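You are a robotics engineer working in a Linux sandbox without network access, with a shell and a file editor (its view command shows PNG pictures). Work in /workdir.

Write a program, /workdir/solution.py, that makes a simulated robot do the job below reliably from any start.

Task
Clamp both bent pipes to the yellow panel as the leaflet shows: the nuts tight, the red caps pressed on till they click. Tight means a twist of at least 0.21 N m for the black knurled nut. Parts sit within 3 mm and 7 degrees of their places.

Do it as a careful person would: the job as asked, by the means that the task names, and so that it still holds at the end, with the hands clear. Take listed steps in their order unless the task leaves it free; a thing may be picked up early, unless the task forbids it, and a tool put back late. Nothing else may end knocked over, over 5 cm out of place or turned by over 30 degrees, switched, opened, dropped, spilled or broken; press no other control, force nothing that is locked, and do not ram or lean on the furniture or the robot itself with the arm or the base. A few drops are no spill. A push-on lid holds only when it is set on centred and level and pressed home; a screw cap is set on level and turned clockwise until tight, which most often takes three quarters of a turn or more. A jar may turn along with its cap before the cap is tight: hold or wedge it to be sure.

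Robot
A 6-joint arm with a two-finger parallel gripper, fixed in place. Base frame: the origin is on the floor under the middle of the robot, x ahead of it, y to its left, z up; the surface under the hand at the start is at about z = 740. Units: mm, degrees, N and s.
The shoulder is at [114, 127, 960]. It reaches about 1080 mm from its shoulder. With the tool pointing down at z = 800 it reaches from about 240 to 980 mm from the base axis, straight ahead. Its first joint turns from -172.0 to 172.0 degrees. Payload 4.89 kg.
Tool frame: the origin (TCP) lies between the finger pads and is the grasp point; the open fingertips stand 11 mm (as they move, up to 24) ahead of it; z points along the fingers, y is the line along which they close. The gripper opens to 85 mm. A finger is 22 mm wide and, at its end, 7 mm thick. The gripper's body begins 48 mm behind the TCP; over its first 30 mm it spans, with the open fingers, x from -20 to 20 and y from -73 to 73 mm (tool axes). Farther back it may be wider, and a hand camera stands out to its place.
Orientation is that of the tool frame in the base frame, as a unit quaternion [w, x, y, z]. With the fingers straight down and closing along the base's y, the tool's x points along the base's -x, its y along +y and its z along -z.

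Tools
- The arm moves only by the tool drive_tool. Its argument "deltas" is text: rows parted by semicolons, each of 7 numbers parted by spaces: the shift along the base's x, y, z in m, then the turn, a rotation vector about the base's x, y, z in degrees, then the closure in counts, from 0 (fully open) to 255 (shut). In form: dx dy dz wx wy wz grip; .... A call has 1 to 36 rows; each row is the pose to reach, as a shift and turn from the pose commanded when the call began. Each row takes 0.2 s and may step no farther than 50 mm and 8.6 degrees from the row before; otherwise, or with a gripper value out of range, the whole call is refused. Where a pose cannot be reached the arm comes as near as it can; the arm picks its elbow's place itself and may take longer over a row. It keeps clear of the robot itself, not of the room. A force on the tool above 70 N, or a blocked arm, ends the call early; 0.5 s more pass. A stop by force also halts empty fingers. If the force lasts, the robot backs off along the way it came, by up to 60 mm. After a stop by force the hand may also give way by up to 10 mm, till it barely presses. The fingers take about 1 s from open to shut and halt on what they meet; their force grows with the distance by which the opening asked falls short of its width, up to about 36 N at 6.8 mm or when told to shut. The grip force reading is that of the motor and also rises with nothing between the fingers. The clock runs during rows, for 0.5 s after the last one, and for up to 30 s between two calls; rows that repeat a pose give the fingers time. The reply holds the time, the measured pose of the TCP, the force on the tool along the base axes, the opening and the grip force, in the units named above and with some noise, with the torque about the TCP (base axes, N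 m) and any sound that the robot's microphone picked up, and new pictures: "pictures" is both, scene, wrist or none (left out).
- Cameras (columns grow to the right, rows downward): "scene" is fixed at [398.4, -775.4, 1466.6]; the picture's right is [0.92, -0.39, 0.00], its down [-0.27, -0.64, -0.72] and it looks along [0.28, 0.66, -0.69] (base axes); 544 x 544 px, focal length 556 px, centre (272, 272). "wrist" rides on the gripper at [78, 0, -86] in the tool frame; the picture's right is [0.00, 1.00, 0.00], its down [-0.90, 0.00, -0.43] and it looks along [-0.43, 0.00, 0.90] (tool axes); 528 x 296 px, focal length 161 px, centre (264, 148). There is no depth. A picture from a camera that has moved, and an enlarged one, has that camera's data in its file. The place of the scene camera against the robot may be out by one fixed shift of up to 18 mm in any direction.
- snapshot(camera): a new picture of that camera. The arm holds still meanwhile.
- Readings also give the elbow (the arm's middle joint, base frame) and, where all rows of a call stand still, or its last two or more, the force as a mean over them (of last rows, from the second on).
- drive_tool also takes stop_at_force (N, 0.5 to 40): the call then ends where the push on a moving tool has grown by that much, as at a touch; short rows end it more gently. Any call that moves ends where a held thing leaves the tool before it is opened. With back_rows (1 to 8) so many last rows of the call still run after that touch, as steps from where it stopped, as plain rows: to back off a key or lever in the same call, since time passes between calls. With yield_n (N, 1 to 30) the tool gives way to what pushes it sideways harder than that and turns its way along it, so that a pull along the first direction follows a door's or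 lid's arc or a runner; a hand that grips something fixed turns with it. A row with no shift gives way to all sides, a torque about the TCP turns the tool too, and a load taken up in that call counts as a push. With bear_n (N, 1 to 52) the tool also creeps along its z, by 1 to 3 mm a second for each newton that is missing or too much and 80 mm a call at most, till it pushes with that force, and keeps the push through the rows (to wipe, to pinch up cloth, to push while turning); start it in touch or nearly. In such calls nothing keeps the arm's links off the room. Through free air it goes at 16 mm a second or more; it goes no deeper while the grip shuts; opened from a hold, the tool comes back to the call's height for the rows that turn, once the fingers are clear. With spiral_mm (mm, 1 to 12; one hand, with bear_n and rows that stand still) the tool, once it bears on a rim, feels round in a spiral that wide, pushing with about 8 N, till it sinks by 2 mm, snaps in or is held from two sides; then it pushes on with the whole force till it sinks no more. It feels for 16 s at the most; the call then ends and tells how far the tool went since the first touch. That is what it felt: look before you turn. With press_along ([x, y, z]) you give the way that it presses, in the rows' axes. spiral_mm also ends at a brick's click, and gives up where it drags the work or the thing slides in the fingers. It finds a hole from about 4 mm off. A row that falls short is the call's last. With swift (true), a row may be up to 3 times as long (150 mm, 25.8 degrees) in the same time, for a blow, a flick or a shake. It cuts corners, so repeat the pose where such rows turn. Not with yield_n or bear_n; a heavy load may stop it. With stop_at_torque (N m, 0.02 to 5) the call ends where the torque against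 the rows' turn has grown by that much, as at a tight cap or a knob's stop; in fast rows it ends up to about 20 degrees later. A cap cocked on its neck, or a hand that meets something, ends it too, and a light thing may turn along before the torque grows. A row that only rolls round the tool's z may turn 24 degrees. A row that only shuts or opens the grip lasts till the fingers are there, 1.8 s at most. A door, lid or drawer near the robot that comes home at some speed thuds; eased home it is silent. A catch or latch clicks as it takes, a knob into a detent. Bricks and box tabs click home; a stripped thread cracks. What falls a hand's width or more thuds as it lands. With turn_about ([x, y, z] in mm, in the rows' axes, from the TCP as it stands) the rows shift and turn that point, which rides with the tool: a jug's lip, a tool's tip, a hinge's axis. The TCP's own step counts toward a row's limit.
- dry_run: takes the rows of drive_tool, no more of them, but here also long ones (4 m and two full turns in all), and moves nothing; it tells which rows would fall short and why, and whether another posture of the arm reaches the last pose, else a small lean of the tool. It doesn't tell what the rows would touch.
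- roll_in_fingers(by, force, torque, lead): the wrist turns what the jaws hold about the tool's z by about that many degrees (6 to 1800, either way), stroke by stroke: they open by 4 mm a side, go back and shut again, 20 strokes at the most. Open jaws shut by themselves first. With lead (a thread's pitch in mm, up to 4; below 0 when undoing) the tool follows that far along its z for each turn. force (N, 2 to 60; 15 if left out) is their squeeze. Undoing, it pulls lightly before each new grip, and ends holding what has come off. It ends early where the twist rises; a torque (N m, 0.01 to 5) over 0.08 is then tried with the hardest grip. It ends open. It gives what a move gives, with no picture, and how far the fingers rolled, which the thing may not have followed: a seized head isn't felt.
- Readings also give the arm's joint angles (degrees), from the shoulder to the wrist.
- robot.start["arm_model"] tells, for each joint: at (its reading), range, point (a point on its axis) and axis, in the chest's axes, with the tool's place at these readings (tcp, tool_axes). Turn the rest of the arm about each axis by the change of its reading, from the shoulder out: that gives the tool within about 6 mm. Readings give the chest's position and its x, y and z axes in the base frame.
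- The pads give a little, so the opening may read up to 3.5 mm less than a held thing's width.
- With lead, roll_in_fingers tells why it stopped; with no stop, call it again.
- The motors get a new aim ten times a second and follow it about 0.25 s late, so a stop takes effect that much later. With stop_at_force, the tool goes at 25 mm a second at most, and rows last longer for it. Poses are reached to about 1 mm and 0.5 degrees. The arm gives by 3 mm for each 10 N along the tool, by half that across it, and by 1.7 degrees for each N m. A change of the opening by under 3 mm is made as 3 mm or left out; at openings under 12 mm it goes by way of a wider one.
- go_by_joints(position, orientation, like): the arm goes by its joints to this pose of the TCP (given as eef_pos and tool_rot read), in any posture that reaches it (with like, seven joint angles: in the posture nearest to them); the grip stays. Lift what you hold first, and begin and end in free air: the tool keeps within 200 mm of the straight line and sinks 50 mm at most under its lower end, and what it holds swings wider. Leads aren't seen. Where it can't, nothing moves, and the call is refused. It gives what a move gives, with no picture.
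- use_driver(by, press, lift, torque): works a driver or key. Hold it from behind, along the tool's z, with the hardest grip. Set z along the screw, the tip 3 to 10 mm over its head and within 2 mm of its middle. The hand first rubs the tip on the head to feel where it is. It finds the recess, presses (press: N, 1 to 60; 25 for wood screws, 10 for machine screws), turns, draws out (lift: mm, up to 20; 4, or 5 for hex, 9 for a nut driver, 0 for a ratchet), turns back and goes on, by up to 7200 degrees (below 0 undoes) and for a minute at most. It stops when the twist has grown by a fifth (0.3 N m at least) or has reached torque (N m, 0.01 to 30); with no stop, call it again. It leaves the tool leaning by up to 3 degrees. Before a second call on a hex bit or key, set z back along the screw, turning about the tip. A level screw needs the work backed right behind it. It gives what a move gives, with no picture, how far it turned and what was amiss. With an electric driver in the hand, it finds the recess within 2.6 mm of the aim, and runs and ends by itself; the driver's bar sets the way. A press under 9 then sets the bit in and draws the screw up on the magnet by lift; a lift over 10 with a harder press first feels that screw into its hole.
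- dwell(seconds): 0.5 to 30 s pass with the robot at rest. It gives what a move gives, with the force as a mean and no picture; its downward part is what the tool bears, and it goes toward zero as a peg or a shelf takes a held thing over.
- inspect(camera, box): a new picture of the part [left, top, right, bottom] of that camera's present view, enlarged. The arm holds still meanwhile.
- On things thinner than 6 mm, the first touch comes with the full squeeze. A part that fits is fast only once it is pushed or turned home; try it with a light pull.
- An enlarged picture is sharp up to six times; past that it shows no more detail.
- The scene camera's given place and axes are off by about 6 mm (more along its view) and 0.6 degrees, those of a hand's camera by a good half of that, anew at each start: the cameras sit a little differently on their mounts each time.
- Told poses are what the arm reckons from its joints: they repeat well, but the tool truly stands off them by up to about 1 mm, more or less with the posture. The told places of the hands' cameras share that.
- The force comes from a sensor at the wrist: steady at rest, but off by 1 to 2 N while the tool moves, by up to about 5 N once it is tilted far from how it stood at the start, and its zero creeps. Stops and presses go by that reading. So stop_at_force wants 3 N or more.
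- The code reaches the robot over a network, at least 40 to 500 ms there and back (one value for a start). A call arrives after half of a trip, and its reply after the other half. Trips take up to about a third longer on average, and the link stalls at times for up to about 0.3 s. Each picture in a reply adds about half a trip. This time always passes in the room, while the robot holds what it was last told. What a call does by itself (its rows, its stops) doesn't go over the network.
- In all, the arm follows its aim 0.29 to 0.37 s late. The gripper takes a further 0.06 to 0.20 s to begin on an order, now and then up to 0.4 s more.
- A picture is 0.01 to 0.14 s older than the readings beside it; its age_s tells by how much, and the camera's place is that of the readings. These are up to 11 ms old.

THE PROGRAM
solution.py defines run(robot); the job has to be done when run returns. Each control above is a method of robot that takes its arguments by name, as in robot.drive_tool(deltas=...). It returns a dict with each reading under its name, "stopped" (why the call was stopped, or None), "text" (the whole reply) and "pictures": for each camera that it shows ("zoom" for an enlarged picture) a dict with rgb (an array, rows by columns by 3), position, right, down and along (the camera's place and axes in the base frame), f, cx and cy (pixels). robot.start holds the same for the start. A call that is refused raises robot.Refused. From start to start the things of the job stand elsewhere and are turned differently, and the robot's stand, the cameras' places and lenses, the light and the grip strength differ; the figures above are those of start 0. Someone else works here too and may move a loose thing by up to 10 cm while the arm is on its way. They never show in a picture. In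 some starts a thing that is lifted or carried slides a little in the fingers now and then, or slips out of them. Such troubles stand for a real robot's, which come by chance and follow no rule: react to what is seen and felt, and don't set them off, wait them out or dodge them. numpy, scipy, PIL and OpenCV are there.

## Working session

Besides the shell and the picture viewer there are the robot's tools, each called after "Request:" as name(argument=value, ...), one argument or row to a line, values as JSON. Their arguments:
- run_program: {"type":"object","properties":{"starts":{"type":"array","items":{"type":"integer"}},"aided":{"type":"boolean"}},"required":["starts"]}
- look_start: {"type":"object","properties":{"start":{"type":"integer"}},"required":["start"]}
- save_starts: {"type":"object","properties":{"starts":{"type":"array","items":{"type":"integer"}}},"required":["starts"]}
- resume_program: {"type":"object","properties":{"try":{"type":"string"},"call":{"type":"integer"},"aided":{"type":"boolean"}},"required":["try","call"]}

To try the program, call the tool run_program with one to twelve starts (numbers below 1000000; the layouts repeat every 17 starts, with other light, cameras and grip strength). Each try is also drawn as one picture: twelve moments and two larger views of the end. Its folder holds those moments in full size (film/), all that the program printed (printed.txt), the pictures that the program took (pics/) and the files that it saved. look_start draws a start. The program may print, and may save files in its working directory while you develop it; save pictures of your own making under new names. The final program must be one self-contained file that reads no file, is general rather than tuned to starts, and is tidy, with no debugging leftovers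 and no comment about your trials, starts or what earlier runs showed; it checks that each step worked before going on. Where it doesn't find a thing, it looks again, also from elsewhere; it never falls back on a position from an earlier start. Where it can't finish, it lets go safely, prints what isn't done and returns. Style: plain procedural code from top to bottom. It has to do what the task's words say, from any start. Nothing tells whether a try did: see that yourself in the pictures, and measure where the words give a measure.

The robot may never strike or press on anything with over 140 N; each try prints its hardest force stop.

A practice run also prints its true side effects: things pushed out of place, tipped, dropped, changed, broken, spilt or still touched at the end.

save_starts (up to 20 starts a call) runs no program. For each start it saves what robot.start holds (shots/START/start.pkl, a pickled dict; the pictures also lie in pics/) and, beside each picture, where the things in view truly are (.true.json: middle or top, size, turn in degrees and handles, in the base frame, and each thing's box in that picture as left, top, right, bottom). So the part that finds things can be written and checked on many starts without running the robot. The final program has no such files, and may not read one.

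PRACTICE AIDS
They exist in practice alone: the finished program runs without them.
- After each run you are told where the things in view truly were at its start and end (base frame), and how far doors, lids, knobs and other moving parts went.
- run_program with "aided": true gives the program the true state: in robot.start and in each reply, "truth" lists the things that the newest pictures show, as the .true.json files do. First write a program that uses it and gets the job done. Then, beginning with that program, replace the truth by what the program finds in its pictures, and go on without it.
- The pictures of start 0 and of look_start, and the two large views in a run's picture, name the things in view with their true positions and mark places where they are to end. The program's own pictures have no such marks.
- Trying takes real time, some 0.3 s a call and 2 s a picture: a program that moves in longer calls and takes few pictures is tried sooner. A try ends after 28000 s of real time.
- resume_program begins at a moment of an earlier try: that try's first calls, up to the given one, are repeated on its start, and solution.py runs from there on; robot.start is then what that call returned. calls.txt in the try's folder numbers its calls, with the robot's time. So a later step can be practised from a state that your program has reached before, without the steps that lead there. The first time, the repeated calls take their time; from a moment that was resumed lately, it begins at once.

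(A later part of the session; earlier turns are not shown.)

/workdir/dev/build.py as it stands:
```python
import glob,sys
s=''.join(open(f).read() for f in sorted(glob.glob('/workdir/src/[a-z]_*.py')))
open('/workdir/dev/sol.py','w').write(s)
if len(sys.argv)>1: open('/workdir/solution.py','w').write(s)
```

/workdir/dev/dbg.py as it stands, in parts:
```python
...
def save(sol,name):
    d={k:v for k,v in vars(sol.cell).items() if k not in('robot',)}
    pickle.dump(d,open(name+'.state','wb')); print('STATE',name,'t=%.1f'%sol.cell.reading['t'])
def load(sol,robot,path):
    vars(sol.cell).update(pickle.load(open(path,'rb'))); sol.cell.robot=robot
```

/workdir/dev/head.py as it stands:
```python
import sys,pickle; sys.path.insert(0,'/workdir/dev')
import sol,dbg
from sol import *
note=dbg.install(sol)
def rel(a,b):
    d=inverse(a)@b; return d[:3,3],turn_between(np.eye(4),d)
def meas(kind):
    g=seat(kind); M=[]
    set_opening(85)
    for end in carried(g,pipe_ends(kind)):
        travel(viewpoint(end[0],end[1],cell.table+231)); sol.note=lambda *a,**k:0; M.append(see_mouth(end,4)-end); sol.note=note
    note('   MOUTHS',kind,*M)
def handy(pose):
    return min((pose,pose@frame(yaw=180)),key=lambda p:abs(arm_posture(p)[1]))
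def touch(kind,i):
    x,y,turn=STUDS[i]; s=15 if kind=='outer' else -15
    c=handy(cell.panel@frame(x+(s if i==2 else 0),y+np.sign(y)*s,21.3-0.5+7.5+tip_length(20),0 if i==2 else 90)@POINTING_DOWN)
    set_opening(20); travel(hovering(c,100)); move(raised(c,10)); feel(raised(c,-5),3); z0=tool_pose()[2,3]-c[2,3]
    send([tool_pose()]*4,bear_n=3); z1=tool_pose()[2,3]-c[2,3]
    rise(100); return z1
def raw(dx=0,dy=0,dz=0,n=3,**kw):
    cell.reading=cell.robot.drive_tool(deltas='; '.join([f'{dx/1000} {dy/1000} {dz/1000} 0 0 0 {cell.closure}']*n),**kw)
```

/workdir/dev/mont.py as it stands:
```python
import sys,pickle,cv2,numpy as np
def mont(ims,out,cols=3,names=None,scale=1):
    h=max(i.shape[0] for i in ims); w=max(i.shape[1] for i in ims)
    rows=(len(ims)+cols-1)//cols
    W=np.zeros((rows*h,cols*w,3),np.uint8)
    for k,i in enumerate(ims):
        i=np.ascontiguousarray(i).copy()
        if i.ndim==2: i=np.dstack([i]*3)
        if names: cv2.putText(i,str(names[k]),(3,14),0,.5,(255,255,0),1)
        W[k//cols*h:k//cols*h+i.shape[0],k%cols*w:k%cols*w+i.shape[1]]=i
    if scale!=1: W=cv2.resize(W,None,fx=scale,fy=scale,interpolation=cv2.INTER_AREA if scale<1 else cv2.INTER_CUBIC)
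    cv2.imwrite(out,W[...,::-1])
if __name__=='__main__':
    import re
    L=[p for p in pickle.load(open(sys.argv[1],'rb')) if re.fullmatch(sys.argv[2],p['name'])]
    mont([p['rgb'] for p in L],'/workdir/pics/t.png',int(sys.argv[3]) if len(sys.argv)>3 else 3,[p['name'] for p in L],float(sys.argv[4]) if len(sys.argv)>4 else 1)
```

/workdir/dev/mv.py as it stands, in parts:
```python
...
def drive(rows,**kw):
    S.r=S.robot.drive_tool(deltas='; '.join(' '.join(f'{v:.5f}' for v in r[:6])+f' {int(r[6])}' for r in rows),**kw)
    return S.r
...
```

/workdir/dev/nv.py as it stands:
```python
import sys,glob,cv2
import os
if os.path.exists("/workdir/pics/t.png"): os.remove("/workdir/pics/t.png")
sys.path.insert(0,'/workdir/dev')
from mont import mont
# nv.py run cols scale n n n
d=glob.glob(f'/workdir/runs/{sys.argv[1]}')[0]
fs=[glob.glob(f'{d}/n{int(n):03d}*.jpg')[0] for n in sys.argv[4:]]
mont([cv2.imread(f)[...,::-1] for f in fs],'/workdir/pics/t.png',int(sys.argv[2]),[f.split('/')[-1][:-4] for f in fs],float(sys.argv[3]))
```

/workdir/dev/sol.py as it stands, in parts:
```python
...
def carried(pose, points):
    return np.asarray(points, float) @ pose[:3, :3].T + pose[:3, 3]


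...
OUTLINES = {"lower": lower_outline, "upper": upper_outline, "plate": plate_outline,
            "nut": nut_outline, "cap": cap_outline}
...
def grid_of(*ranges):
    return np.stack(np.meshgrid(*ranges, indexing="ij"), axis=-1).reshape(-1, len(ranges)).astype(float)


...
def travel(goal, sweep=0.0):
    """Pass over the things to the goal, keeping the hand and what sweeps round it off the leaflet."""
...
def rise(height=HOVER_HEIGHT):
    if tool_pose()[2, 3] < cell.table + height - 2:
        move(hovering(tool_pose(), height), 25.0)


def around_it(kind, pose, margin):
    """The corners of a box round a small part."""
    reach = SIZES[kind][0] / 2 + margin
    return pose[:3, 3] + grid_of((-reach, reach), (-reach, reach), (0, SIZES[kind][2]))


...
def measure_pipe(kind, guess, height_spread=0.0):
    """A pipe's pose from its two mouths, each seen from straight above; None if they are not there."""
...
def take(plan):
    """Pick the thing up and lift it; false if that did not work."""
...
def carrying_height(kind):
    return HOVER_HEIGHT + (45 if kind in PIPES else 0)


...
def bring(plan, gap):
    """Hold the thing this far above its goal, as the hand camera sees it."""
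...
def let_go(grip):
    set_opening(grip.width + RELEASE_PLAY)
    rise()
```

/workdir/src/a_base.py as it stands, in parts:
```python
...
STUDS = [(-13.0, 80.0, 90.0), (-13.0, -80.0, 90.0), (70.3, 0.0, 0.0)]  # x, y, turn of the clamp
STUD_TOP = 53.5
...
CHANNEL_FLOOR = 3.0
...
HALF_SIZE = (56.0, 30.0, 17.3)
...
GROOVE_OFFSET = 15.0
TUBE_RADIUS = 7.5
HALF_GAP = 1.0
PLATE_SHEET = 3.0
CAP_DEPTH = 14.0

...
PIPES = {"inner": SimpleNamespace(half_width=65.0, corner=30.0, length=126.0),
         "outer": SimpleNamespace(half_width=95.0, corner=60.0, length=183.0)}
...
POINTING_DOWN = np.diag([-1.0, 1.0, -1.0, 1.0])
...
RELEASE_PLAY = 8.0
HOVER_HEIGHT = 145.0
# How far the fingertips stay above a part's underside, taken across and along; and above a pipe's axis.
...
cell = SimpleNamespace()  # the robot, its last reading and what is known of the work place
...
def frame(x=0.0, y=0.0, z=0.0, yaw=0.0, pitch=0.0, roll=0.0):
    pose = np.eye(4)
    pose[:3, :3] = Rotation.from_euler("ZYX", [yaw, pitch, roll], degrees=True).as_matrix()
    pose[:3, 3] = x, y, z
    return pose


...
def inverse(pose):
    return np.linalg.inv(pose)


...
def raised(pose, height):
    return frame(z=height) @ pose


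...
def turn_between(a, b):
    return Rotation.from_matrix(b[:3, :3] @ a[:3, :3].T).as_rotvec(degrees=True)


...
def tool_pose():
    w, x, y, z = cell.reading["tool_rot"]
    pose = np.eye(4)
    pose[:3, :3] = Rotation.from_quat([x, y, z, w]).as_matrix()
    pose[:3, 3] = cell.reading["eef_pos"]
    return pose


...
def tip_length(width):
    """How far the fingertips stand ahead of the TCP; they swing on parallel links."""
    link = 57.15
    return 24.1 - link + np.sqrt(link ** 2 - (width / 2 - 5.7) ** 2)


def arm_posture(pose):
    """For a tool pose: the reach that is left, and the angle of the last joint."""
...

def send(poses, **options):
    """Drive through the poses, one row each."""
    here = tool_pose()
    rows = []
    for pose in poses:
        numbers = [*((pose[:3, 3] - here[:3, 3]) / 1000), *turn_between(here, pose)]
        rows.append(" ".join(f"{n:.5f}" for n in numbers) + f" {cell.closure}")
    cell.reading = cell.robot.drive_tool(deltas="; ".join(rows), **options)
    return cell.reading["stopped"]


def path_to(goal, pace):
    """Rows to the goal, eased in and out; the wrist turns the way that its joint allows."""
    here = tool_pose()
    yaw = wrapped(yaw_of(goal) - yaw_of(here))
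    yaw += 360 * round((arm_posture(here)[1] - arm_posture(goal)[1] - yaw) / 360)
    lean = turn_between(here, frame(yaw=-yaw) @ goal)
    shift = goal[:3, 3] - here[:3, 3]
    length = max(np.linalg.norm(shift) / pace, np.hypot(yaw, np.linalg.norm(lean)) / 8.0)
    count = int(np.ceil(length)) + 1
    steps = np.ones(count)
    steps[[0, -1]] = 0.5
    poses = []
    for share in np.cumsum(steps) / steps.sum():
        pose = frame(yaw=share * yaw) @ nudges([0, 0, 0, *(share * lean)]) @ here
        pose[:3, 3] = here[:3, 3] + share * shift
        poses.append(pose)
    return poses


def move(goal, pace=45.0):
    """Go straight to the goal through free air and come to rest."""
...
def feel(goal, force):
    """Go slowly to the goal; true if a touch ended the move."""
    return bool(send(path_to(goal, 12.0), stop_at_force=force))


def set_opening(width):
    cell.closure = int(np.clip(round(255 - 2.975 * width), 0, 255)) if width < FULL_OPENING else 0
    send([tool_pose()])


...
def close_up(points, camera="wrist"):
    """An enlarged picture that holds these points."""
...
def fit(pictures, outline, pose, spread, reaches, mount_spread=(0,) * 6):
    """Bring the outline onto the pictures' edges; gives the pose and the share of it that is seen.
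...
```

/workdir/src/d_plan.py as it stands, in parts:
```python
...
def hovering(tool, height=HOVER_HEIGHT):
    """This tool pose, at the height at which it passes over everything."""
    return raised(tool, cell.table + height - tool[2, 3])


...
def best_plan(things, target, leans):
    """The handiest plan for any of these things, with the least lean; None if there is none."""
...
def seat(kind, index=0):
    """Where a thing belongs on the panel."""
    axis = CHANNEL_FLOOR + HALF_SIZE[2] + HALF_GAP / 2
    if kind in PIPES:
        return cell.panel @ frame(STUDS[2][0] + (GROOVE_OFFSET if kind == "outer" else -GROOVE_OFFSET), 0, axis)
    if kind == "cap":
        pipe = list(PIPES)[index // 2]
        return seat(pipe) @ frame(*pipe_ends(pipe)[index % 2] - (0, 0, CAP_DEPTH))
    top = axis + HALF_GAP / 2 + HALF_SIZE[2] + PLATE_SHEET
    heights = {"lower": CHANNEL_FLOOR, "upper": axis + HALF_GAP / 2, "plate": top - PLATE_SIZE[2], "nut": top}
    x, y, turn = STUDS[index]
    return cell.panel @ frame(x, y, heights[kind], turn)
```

```bash
cd /workdir && python3 - <<'EOF'
import re
s=open('src/a_base.py').read()
old=s[s.index('def send(poses, **options):'):s.index('def path_to(goal, pace):')]
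new='''def drive(steps, **options):
    """Give the arm rows of a shift and a turn, counted from its present aim; tells what stopped it."""
    rows = [" ".join(f"{n:.5f}" for n in (*np.divide(step[:3], 1000), *step[3:])) + f" {cell.closure}" for step in steps]
    cell.reading = cell.robot.drive_tool(deltas="; ".join(rows), **options)
    return cell.reading["stopped"]


def send(poses, **options):
    """Drive through the poses, one row each."""
    here = tool_pose()
    return drive([[*(pose[:3, 3] - here[:3, 3]), *turn_between(here, pose)] for pose in poses], **options)


def shove(shift, turn=0.0):
    """Shift the arm's aim while it bears on something like a spring, and let it settle."""
    return drive([[*shift, 0, 0, turn]] * 2)


'''
s=s.replace(old,new)
s=s.replace("HALF_GAP = 1.0\nPLATE_SHEET = 3.0\n","PLATE_SHEET = 2.0\n")
s=s.replace("    send([tool_pose()])\n","    drive([np.zeros(6)])\n")
open('src/a_base.py','w').write(s)
s=open('src/d_plan.py').read()
s=s.replace("axis = CHANNEL_FLOOR + HALF_SIZE[2] + HALF_GAP / 2","axis = CHANNEL_FLOOR + HALF_SIZE[2]")
s=s.replace("top = axis + HALF_GAP / 2 + HALF_SIZE[2] + PLATE_SHEET","top = axis + HALF_SIZE[2] + PLATE_SHEET")
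s=s.replace('"upper": axis + HALF_GAP / 2,','"upper": axis,')
open('src/d_plan.py','w').write(s)
EOF
cat > src/f_fit.py <<'EOF'


# ---------------------------------------------------------------- seating things

def work_in(home, across, span):
    """Bear on a thing and drag it to and fro until it drops into its seat; tells whether it did.

    The tool touches the thing, and stands at home once that is seated. The seats have sharp rims,
    on which a straight push does not centre anything."""
    height = lambda: tool_pose()[2, 3] - home[2, 3]
    shove((0, 0, -height() - BEARING_DEPTH))
    twists = iter([0.0, 0.8, -1.6, 2.4, -3.2] + [1.6, -1.6] * 20)
    offset, step, lowest = 0.0, 1.2, height()
    log = [height()]
    for count in range(40):
        if height() < 0.3 + 0.03 * count:
            break
        twist = 0.0
        if height() > lowest + 0.6 or offset * np.sign(step) >= span:
            step, lowest, twist = -step, height(), next(twists)
            log.append("R")
        lowest = min(lowest, height())
        offset += step
        shove(step * across, twist)
        log.append(height())
    seated = height() < 1.5
    note("work in", seated, offset, " ".join(x if x == "R" else "%.1f" % x for x in log))
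    shove((0, 0, BEARING_DEPTH - 1))
    return seated, offset


def bed_pipe(kind):
    """Work the pipe into its three grooves with the fingertips."""
    set_opening(20)
    pipe = PIPES[kind]
    spots = [frame(yaw=0), *(frame(STUDS[0][0], side * pipe.half_width, 0, 90) for side in (1, -1))]
    for index in (2, 0, 1):
        x, y, turn = STUDS[index]
        outward = GROOVE_OFFSET * (1 if kind == "outer" else -1) * (-1 if y < 0 else 1)
        tube = seat("upper", index) @ frame(outward)
        home = min((tube @ frame(z=TUBE_RADIUS + tip_length(20), yaw=yaw) @ POINTING_DOWN for yaw in (0, 180)),
                   key=lambda pose: abs(arm_posture(pose)[1]))
        travel(hovering(home))
        move(raised(home, 14), 25.0)
        feel(raised(home, -3), 4)
        work_in(home, tube[:3, 0], 10)
        rise()
EOF
sed -i 's/^HOVER_HEIGHT = 145.0/HOVER_HEIGHT = 145.0\nBEARING_DEPTH = 4.5  # aimed this far below a seat, the arm bears on it with about 11 N/' src/a_base.py
python3 dev/build.py
cat dev/head.py > solution.py; cat >> solution.py <<'EOF'
def run(robot):
    dbg.load(sol,robot,'/workdir/runs/014_start0/lower2.state')
    for kind in ('outer','inner'):
        t=[x for x in cell.loose if x.kind==kind][0]
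        t.pose=measure_pipe(kind,t.pose)
        pl=best_plan([t],seat(kind),(0,8,16,24,32))
        take(pl); held=pl.grip.held.copy(); T=pl.goal@inverse(held)
        travel(hovering(raised(T,22),carrying_height(kind)),220); move(raised(T,22),20)
        move(raised(T,10))
        feel(raised(T,-4),4); note('down',tool_pose()[:3,3]-T[:3,3],turn_between(T,tool_pose()),cell.reading['ft_force'])
        let_go(pl.grip); meas(kind)
        t.pose=pl.goal; cell.fitted.append(t)
        bed_pipe(kind); meas(kind); dbg.save(sol,kind)
    meas('outer')
    for kind in ('upper','plate'):
        for i in (2,0,1):
            pl=best_plan([x for x in cell.loose if x.kind==kind],seat(kind,i),(0,8,16,24,32))
            if not take(pl): print('take failed'); return
            if not bring(pl,cell.panel[2,3]+STUD_TOP+6-pl.goal[2,3]): print('bring failed'); return
            home=pl.goal@inverse(pl.grip.held)
            hit=feel(raised(home,-3),5)
            note('down',hit,tool_pose()[:3,3]-home[:3,3],cell.reading['ft_force'])
            across=pl.goal[:3,0 if kind=='upper' else 1]
            ok,off=work_in(home,across,4.5); shove(-off*across)
            note('centred',tool_pose()[:3,3]-home[:3,3],cell.reading['ft_force'])
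            let_go(pl.grip); set_opening(85)
            p=close_up(around_it(kind,pl.goal,10)); o=OUTLINES[kind]; pose,sup=fit([p],o,pl.goal,(2,2,3,0,0,3),(3,2,1.5,1,.7))
            note('check',kind,sup,*rel(pl.goal,pose),picture=(p,o,pose))
            pl.thing.pose=pl.goal; cell.fitted.append(pl.thing); dbg.save(sol,f'{kind}{i}')
    meas('outer'); meas('inner')
EOF
```

```text
(no output)
```

Request:
resume_program(
  try="014_start0",
  call=81,
)

```text
start 0: the program ran to its end; ended at 556 s after 288 calls; force stops 0; side effects: none; picture: runs/032_start0/film.png
truly, at the start (base frame, mm): 
truly, at the end (base frame, mm): green clamp shell middle [755.0, 2.0, 763.0], turned -90.0 degrees; green clamp shell middle [838.0, -77.0, 787.0], turned 166.0 degrees; steel cover plate middle [755.0, 3.0, 787.0], turned 91.0 degrees; green clamp shell middle [756.0, -158.0, 763.0], turned -90.0 degrees; green clamp shell middle [755.0, 2.0, 781.0], turned 90.0 degrees; steel cover plate middle [755.0, -157.0, 787.0], turned -90.0 degrees; green clamp shell middle [839.0, -77.0, 763.0], turned -180.0 degrees; green clamp shell middle [755.0, -158.0, 781.0], turned -90.0 degrees; steel cover plate middle [838.0, -77.0, 793.0], turned 165.0 degrees; large bent pipe middle [763.0, -78.0, 797.0], turned -90.0 degrees; small bent pipe middle [761.0, -78.0, 797.0], turned -90.0 degrees; black knurled nut middle [623.0, -380.0, 748.0], turned 17.0 degrees; black knurled nut middle [589.0, -477.0, 748.0], turned 161.0 degrees; black knurled nut middle [559.0, -371.0, 748.0], turned 105.0 degrees; red pipe cap middle [606.0, -26.0, 749.0], turned 111.0 degrees; red pipe cap middle [537.0, -136.0, 749.0], turned -56.0 degrees
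1 down True [-0.04 -0.11  3.  ] [0.3, 0.7, 1.3] 
 332.3 work in True 1.20 2.5 -0.1 
 334.5 centred [ 0.86 -0.01  0.  ] [2.6, -0.1, 2.5] 
 339.5 check upper 0.86 [0.51 0.4  0.24] [ 0.    0.   -0.21] [n009]
STATE upper2 t=339.5
 343.2 look upper 0.78 1.00 [0.12 0.13] [n010]
 350.9 gripped 56.00 35.10 [-0.2, 0.7, 0.3] 
 358.1 in hand upper 0.96 [-0.6   0.45 -0.01] [-0.06  0.15  0.12] [n011]
 361.9 down True [0.17 0.11 2.51] [0.6, 1.0, 0.0] 
 365.3 work in True 2.40 2.3 2.2 0.2 
 367.5 centred [0.37 0.51 0.31] [1.1, 2.8, 2.8] 
 372.4 check upper 0.85 [0.43 0.05 0.61] [0.   0.   0.01] [n012]
STATE upper0 t=372.4
 375.5 look upper 0.81 1.00 [-0.04  0.05] [n013]
 382.9 gripped 30.10 35.30 [0.9, 0.9, 0.3] 
 390.0 in hand upper 1.00 [ 0.18 -0.17 -0.09] [ 0.07  0.07 -0.22] [n014]
 393.8 down True [0.25 0.11 2.39] [-0.1, 1.0, 1.4] 
 399.5 work in True 4.80 2.2 2.2 2.2 0.4 0.4 
 401.7 centred [0.25 1.01 0.49] [0.5, 3.2, 4.2] 
 408.1 check upper 0.83 [0.98 0.09 0.12] [ 0.    0.   -0.06] [n015]
STATE upper1 t=408.1
 412.1 look plate 0.91 1.00 [-0.46 -0.1 ] [n016]
 419.4 gripped 36.00 35.80 [0.8, 1.2, 0.2] 
 426.5 in hand plate 0.82 [-0.43 -0.16 -0.18] [ 0.03  1.37 -0.03] [n017]
 430.1 down True [-0.22  0.6   0.2 ] [0.1, 0.8, 1.1] 
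 431.2 work in True 0.00 -0.2 
 433.4 centred [-0.22  0.6   0.1 ] [-0.5, 0.7, 2.9] 
 437.9 check plate 0.82 [ 0.55 -0.63  0.26] [0.  0.  0.4] [n018]
STATE plate2 t=437.9
 442.3 look plate 0.91 1.00 [ 0.46 -0.3 ] [n019]
 450.2 gripped 56.00 35.40 [0.0, 0.9, 0.1] 
 457.3 in hand plate 0.96 [ 0.13 -0.06 -0.35] [ 0.04  0.05 -0.07] [n020]
 460.7 down True [0.38 0.64 4.65] [0.7, 2.0, 0.4] 
 505.9 work in False 4.80 4.2 4.2 4.2 4.2 4.2 R 4.2 4.2 4.1 4.1 4.1 4.2 4.2 4.0 R 4.0 4.0 4.0 4.0 4.0 4.2 4.3 4.0 R 4.0 4.1 4.1 4.1 4.1 4.3 4.2 4.2 R 4.2 4.2 4.2 4.2 4.3 4.4 4.5 4.5 R 5.5 R 4.3 R 5.3 R 4.8 
 508.1 centred [-0.02 -0.76  4.65] [-2.7, -0.1, 10.2] 
 514.8 check plate 0.61 [ 0.13 -0.4   0.19] [0.   0.   0.47] [n021]
STATE plate0 t=514.8
 518.3 look plate 0.92 1.00 [ 0.46 -0.13] [n022]
 525.5 gripped 36.00 36.00 [0.4, 1.5, 0.7] 
 532.8 in hand plate 0.93 [-0.12  0.39 -0.1 ] [ 0.   -0.16  0.  ] [n023]
 536.4 down True [ 0.03  0.11 -0.21] [-0.2, 0.8, 0.9] 
 537.5 work in True 0.00 -0.3 
 539.7 centred [ 0.03  0.11 -0.21] [-0.5, 1.3, 3.3] 
 544.2 check plate 0.82 [-0.34 -0.07 -0.2 ] [ 0.    0.   -0.31] [n024]
STATE plate1 t=544.2
 551.1    MOUTHS outer [ 0.13 -0.46 -0.11] [ 1.15 -0.5  -0.1 ] 
 556.3    MOUTHS inner [ 0.51 -0.15  0.51] [ 0.58 -0.3   0.37]
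```

```bash
cd /workdir && grep -v "mouth 1.00" runs/032_start0/printed.txt
```

```text
 154.4 gripped 15.00 35.80 [0.3, 0.5, 0.1] 
 167.5 down [-0.05  0.23  0.5 ] [-0.64 -0.88 -0.26] [0.2, -0.2, -1.2] 
 177.1    MOUTHS outer [-0.9   0.47 -0.73] [-1.83  0.48  1.21] 
 186.7 work in True 1.20 1.6 0.2 
 197.6 work in True 0.00 0.0 
 211.6 work in True 4.80 1.9 1.9 1.9 1.1 -0.1 
 222.2    MOUTHS outer [0.65 0.97 0.08] [-0.33  0.95  0.11] 
STATE outer t=222.2
 237.4 gripped 14.70 36.20 [0.2, 0.1, 0.4] 
 250.2 down [ 0.23 -0.03  2.8 ] [ 0.61  0.29 -0.48] [0.1, 0.2, -1.3] 
 259.4    MOUTHS inner [0.99 0.53 1.81] [0.27 0.57 2.39] 
 267.5 work in True 0.00 -0.1 
 278.5 work in True 0.00 0.0 
 287.8 work in True 0.00 0.0 
 298.1    MOUTHS inner [0.68 0.88 0.31] [0.04 0.85 0.19] 
STATE inner t=298.1
 303.8    MOUTHS outer [0.59 0.8  0.03] [ 0.03  0.94 -0.03] 
 308.2 look upper 0.85 1.00 [0.1  0.53] [n007]
 316.0 gripped 56.00 34.30 [0.3, 1.0, 0.2] 
 326.2 in hand upper 0.94 [-0.14  0.45  0.5 ] [ 0.01 -0.01 -0.06] [n008]
 330.1 down True [-0.04 -0.11  3.  ] [0.3, 0.7, 1.3] 
 332.3 work in True 1.20 2.5 -0.1 
 334.5 centred [ 0.86 -0.01  0.  ] [2.6, -0.1, 2.5] 
 339.5 check upper 0.86 [0.51 0.4  0.24] [ 0.    0.   -0.21] [n009]
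STATE upper2 t=339.5
 343.2 look upper 0.78 1.00 [0.12 0.13] [n010]
 350.9 gripped 56.00 35.10 [-0.2, 0.7, 0.3] 
 358.1 in hand upper 0.96 [-0.6   0.45 -0.01] [-0.06  0.15  0.12] [n011]
 361.9 down True [0.17 0.11 2.51] [0.6, 1.0, 0.0] 
 365.3 work in True 2.40 2.3 2.2 0.2 
 367.5 centred [0.37 0.51 0.31] [1.1, 2.8, 2.8] 
 372.4 check upper 0.85 [0.43 0.05 0.61] [0.   0.   0.01] [n012]
STATE upper0 t=372.4
 375.5 look upper 0.81 1.00 [-0.04  0.05] [n013]
 382.9 gripped 30.10 35.30 [0.9, 0.9, 0.3] 
 390.0 in hand upper 1.00 [ 0.18 -0.17 -0.09] [ 0.07  0.07 -0.22] [n014]
 393.8 down True [0.25 0.11 2.39] [-0.1, 1.0, 1.4] 
 399.5 work in True 4.80 2.2 2.2 2.2 0.4 0.4 
 401.7 centred [0.25 1.01 0.49] [0.5, 3.2, 4.2] 
 408.1 check upper 0.83 [0.98 0.09 0.12] [ 0.    0.   -0.06] [n015]
STATE upper1 t=408.1
 412.1 look plate 0.91 1.00 [-0.46 -0.1 ] [n016]
 419.4 gripped 36.00 35.80 [0.8, 1.2, 0.2] 
 426.5 in hand plate 0.82 [-0.43 -0.16 -0.18] [ 0.03  1.37 -0.03] [n017]
 430.1 down True [-0.22  0.6   0.2 ] [0.1, 0.8, 1.1] 
 431.2 work in True 0.00 -0.2 
 433.4 centred [-0.22  0.6   0.1 ] [-0.5, 0.7, 2.9] 
 437.9 check plate 0.82 [ 0.55 -0.63  0.26] [0.  0.  0.4] [n018]
STATE plate2 t=437.9
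 442.3 look plate 0.91 1.00 [ 0.46 -0.3 ] [n019]
 450.2 gripped 56.00 35.40 [0.0, 0.9, 0.1] 
 457.3 in hand plate 0.96 [ 0.13 -0.06 -0.35] [ 0.04  0.05 -0.07] [n020]
 460.7 down True [0.38 0.64 4.65] [0.7, 2.0, 0.4] 
 505.9 work in False 4.80 4.2 4.2 4.2 4.2 4.2 R 4.2 4.2 4.1 4.1 4.1 4.2 4.2 4.0 R 4.0 4.0 4.0 4.0 4.0 4.2 4.3 4.0 R 4.0 4.1 4.1 4.1 4.1 4.3 4.2 4.2 R 4.2 4.2 4.2 4.2 4.3 4.4 4.5 4.5 R 5.5 R 4.3 R 5.3 R 4.8 
 508.1 centred [-0.02 -0.76  4.65] [-2.7, -0.1, 10.2] 
 514.8 check plate 0.61 [ 0.13 -0.4   0.19] [0.   0.   0.47] [n021]
STATE plate0 t=514.8
 518.3 look plate 0.92 1.00 [ 0.46 -0.13] [n022]
 525.5 gripped 36.00 36.00 [0.4, 1.5, 0.7] 
 532.8 in hand plate 0.93 [-0.12  0.39 -0.1 ] [ 0.   -0.16  0.  ] [n023]
 536.4 down True [ 0.03  0.11 -0.21] [-0.2, 0.8, 0.9] 
 537.5 work in True 0.00 -0.3 
 539.7 centred [ 0.03  0.11 -0.21] [-0.5, 1.3, 3.3] 
 544.2 check plate 0.82 [-0.34 -0.07 -0.2 ] [ 0.    0.   -0.31] [n024]
STATE plate1 t=544.2
 551.1    MOUTHS outer [ 0.13 -0.46 -0.11] [ 1.15 -0.5  -0.1 ] 
 556.3    MOUTHS inner [ 0.51 -0.15  0.51] [ 0.58 -0.3   0.37] 
```

```bash
cd /workdir && ls runs/032_start0/film; python3 dev/nv.py '032*' 3 1.1 18 20 21 23 24; grep -n "" runs/032_start0/calls.txt | sed -n '265,300p'
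```

```text
00_138s.png
01_157s.png
02_184s.png
03_206s.png
04_232s.png
05_274s.png
06_305s.png
07_359s.png
08_399s.png
09_446s.png
10_522s.png
11_556s.png
265:265 419.4 s drive_tool
266:266 421.6 s drive_tool
267:267 424.7 s drive_tool
268:268 426.5 s drive_tool
269:269 426.6 s inspect
270:270 427.9 s drive_tool
271:271 430.1 s drive_tool
272:272 431.2 s drive_tool
273:273 432.3 s drive_tool
274:274 433.4 s drive_tool
275:275 434.5 s drive_tool
276:276 436.4 s drive_tool
277:277 437.9 s drive_tool
278:278 438.0 s inspect
279:279 438.9 s drive_tool
280:280 442.3 s drive_tool
281:281 442.3 s inspect
282:282 443.7 s drive_tool
283:283 445.6 s drive_tool
284:284 448.1 s drive_tool
285:285 450.2 s drive_tool
286:286 452.3 s drive_tool
287:287 455.6 s drive_tool
288:288 457.3 s drive_tool
289:289 457.4 s inspect
290:290 458.7 s drive_tool
291:291 460.7 s drive_tool
292:292 461.8 s drive_tool
293:293 462.9 s drive_tool
294:294 464.0 s drive_tool
295:295 465.1 s drive_tool
296:296 466.2 s drive_tool
297:297 467.3 s drive_tool
298:298 468.4 s drive_tool
299:299 469.5 s drive_tool
300:300 470.6 s drive_tool
```

View /workdir/runs/032_start0/film.png

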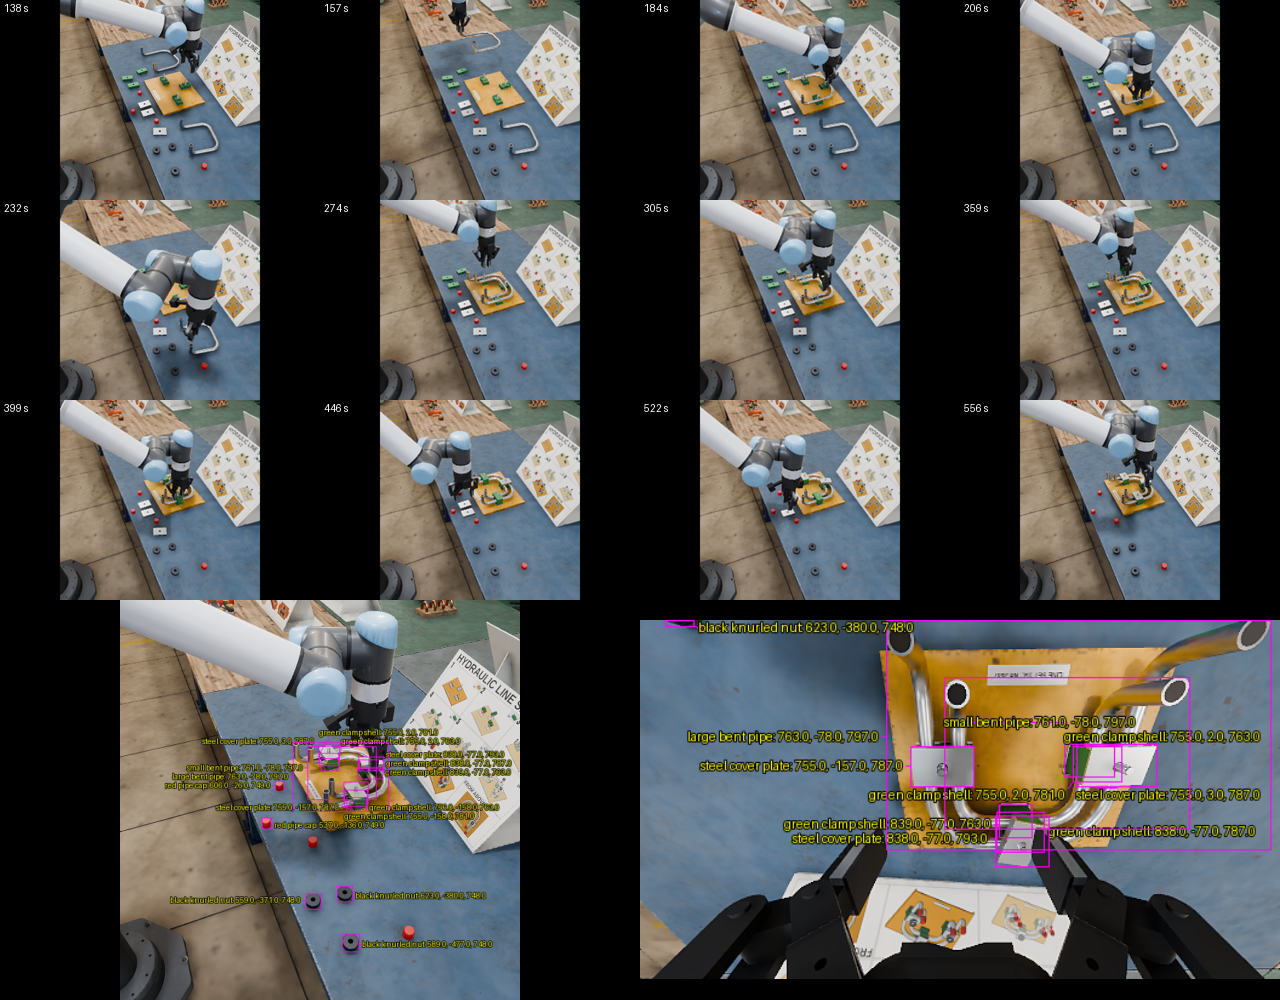

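View /workdir/pics/t.png

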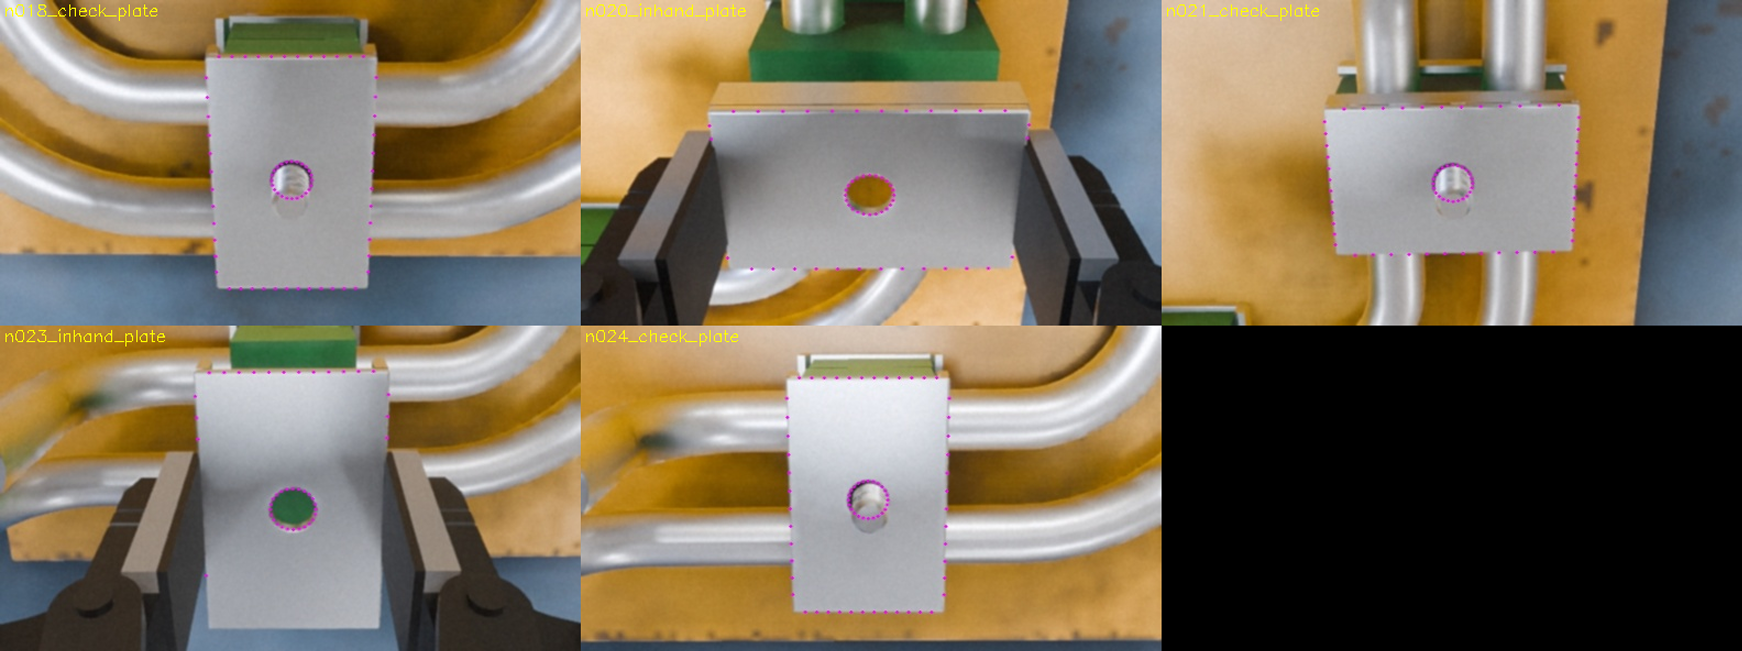

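```bash
cd /workdir && python3 -c "
import cv2,numpy as np
ims=[cv2.imread('runs/032_start0/film/'+f) for f in ('09_446s.png','10_522s.png','11_556s.png')]
print(ims[0].shape)
h,w=ims[0].shape[:2]
cv2.imwrite('pics/t.png',np.hstack([cv2.resize(i[int(h*.33):int(h*.62),int(w*.45):int(w*.76)],None,fx=3.2*544/w,fy=3.2*544/w,interpolation=cv2.INTER_CUBIC) for i in ims]))
"; sed -n '330,345p' runs/032_start0/calls.txt
```

```text
(400, 640, 3)
330 503.7 s drive_tool
331 504.8 s drive_tool
332 505.9 s drive_tool
333 507.0 s drive_tool
334 508.1 s drive_tool
335 510.3 s drive_tool
336 512.2 s drive_tool
337 513.5 s drive_tool
338 514.8 s drive_tool
339 514.9 s inspect
340 515.8 s drive_tool
341 518.3 s drive_tool
342 518.4 s inspect
343 519.9 s drive_tool
344 521.6 s drive_tool
345 524.2 s drive_tool
```

View /workdir/pics/t.png

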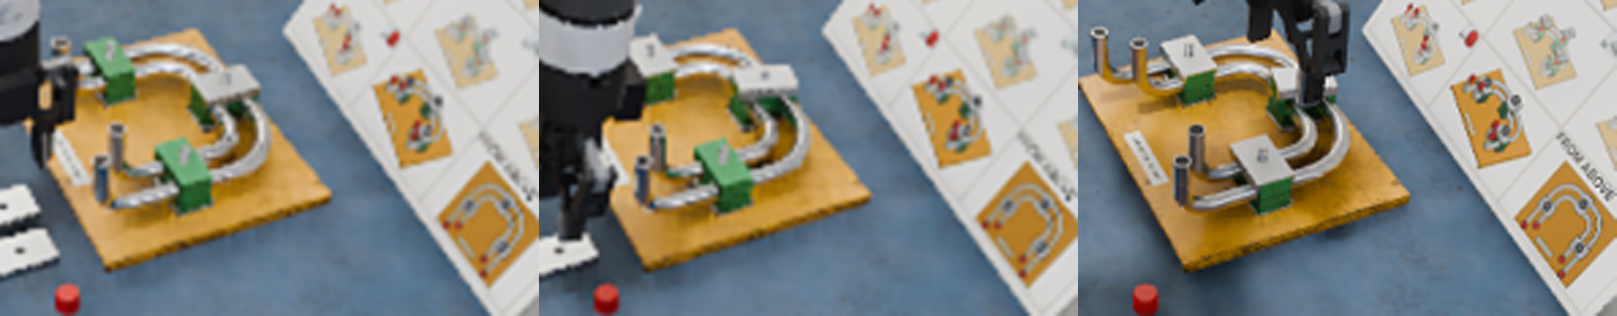

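```bash
cd /workdir && cat dev/head.py > solution.py; cat >> solution.py <<'EOF'
def run(robot):
    dbg.load(sol,robot,'/workdir/runs/032_start0/plate2.state')
    cell.reading=robot.start; cell.closure=255
    box=carried(cell.panel,grid_of((-100,110),(-100,100),(0,60)))
    old=sol.shove; n=[0]
    def shove(*a):
        old(*a); n[0]+=1
        if n[0]%3==1: note('s',str(n[0]),cell.reading['ft_force'],cell.reading['ft_torque'],cell.reading.get('sound'),picture=(close_up(box,'scene'),None,None))
    sol.shove=shove
    note('s','0',picture=(close_up(box,'scene'),None,None))
    home=raised(tool_pose(),-4.65)
    work_in(home,np.array([-1.,0,0]),4.5)
EOF
```

```text
(no output)
```

Request:
resume_program(
  try="032_start0",
  call=291,
)

```text
start 0: the program ran to its end; ended at 509 s after 57 calls; force stops 0; side effects: lset cover0 is still touched; lset upper1 is still touched; picture: runs/033_start0/film.png
truly, at the start (base frame, mm): 
truly, at the end (base frame, mm): green clamp shell middle [757.0, 3.0, 763.0], turned -90.0 degrees; green clamp shell middle [839.0, -78.0, 785.0], turned 174.0 degrees; steel cover plate middle [757.0, 3.0, 791.0], turned 90.0 degrees; green clamp shell middle [756.0, -157.0, 763.0], turned -90.0 degrees; green clamp shell middle [756.0, 3.0, 781.0], turned 90.0 degrees; steel cover plate middle [598.0, -168.0, 745.0], turned 0.0 degrees; green clamp shell middle [840.0, -77.0, 763.0], turned 180.0 degrees; green clamp shell middle [756.0, -157.0, 781.0], turned -90.0 degrees; steel cover plate middle [839.0, -77.0, 791.0], turned 174.0 degrees; large bent pipe middle [763.0, -77.0, 797.0], turned -90.0 degrees; small bent pipe middle [762.0, -77.0, 797.0], turned -90.0 degrees; black knurled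 nut middle [623.0, -380.0, 748.0], turned 17.0 degrees; black knurled nut middle [589.0, -477.0, 748.0], turned 161.0 degrees; black knurled nut middle [559.0, -371.0, 748.0], turned 105.0 degrees; red pipe cap middle [606.0, -26.0, 749.0], turned 111.0 degrees; red pipe cap middle [537.0, -136.0, 749.0], turned -56.0 degrees
 460.7 s 0 [n001]
 461.9 s 1 [-2.8, 4.9, 17.0] [-0.09, 0.21, -0.03] None [n002]
 465.3 s 4 [5.5, 4.5, 15.5] [-0.15, 0.04, 0.04] None [n003]
 468.7 s 7 [2.3, 3.8, 15.7] [-0.24, 0.06, 0.03] None [n004]
 472.1 s 10 [-6.4, 3.8, 17.9] [-0.24, 0.12, -0.03] None [n005]
 475.5 s 13 [-11.5, 2.1, 18.7] [-0.28, 0.08, -0.12] None [n006]
 478.9 s 16 [-0.1, 4.3, 16.9] [-0.21, 0.05, -0.33] None [n007]
 482.3 s 19 [9.2, 3.7, 14.3] [-0.17, -0.11, -0.04] None [n008]
 485.9 s 22 [5.4, 1.9, 15.6] [-0.15, -0.15, 0.07] None [n009]
 489.2 s 25 [-5.4, 0.5, 16.8] [-0.2, 0.04, -0.02] None [n010]
 492.6 s 28 [-14.0, 0.3, 19.2] [-0.19, 0.03, 0.0] None [n011]
 496.0 s 31 [-6.5, 3.4, 18.5] [-0.2, 0.22, -0.51] None [n012]
 499.4 s 34 [3.9, 1.3, 16.6] [0.06, 0.02, -0.06] None [n013]
 502.8 s 37 [-5.1, 0.4, 20.3] [-0.08, 0.12, 0.05] None [n014]
 506.2 s 40 [-0.9, 1.8, 16.3] [-0.27, 0.14, -0.08] None [n015]
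 507.4 work in False -0.00 4.1 4.1 4.1 4.1 4.1 R 4.1 4.1 4.0 4.0 4.0 4.0 4.0 3.9 R 3.9 3.9 3.9 4.0 4.1 4.2 4.2 4.0 R 4.3 4.4 4.4 4.4 4.4 4.4 4.5 4.3 R 3.8 3.8 4.1 4.1 4.5 R 4.6 4.8 4.8 5.1 R 4.0 4.0 4.0
```

```bash
cd /workdir && python3 dev/nv.py '033*' 4 0.8 1 2 3 4 5 6 7 8 9 11 13 15
```

```text
(no output)
```

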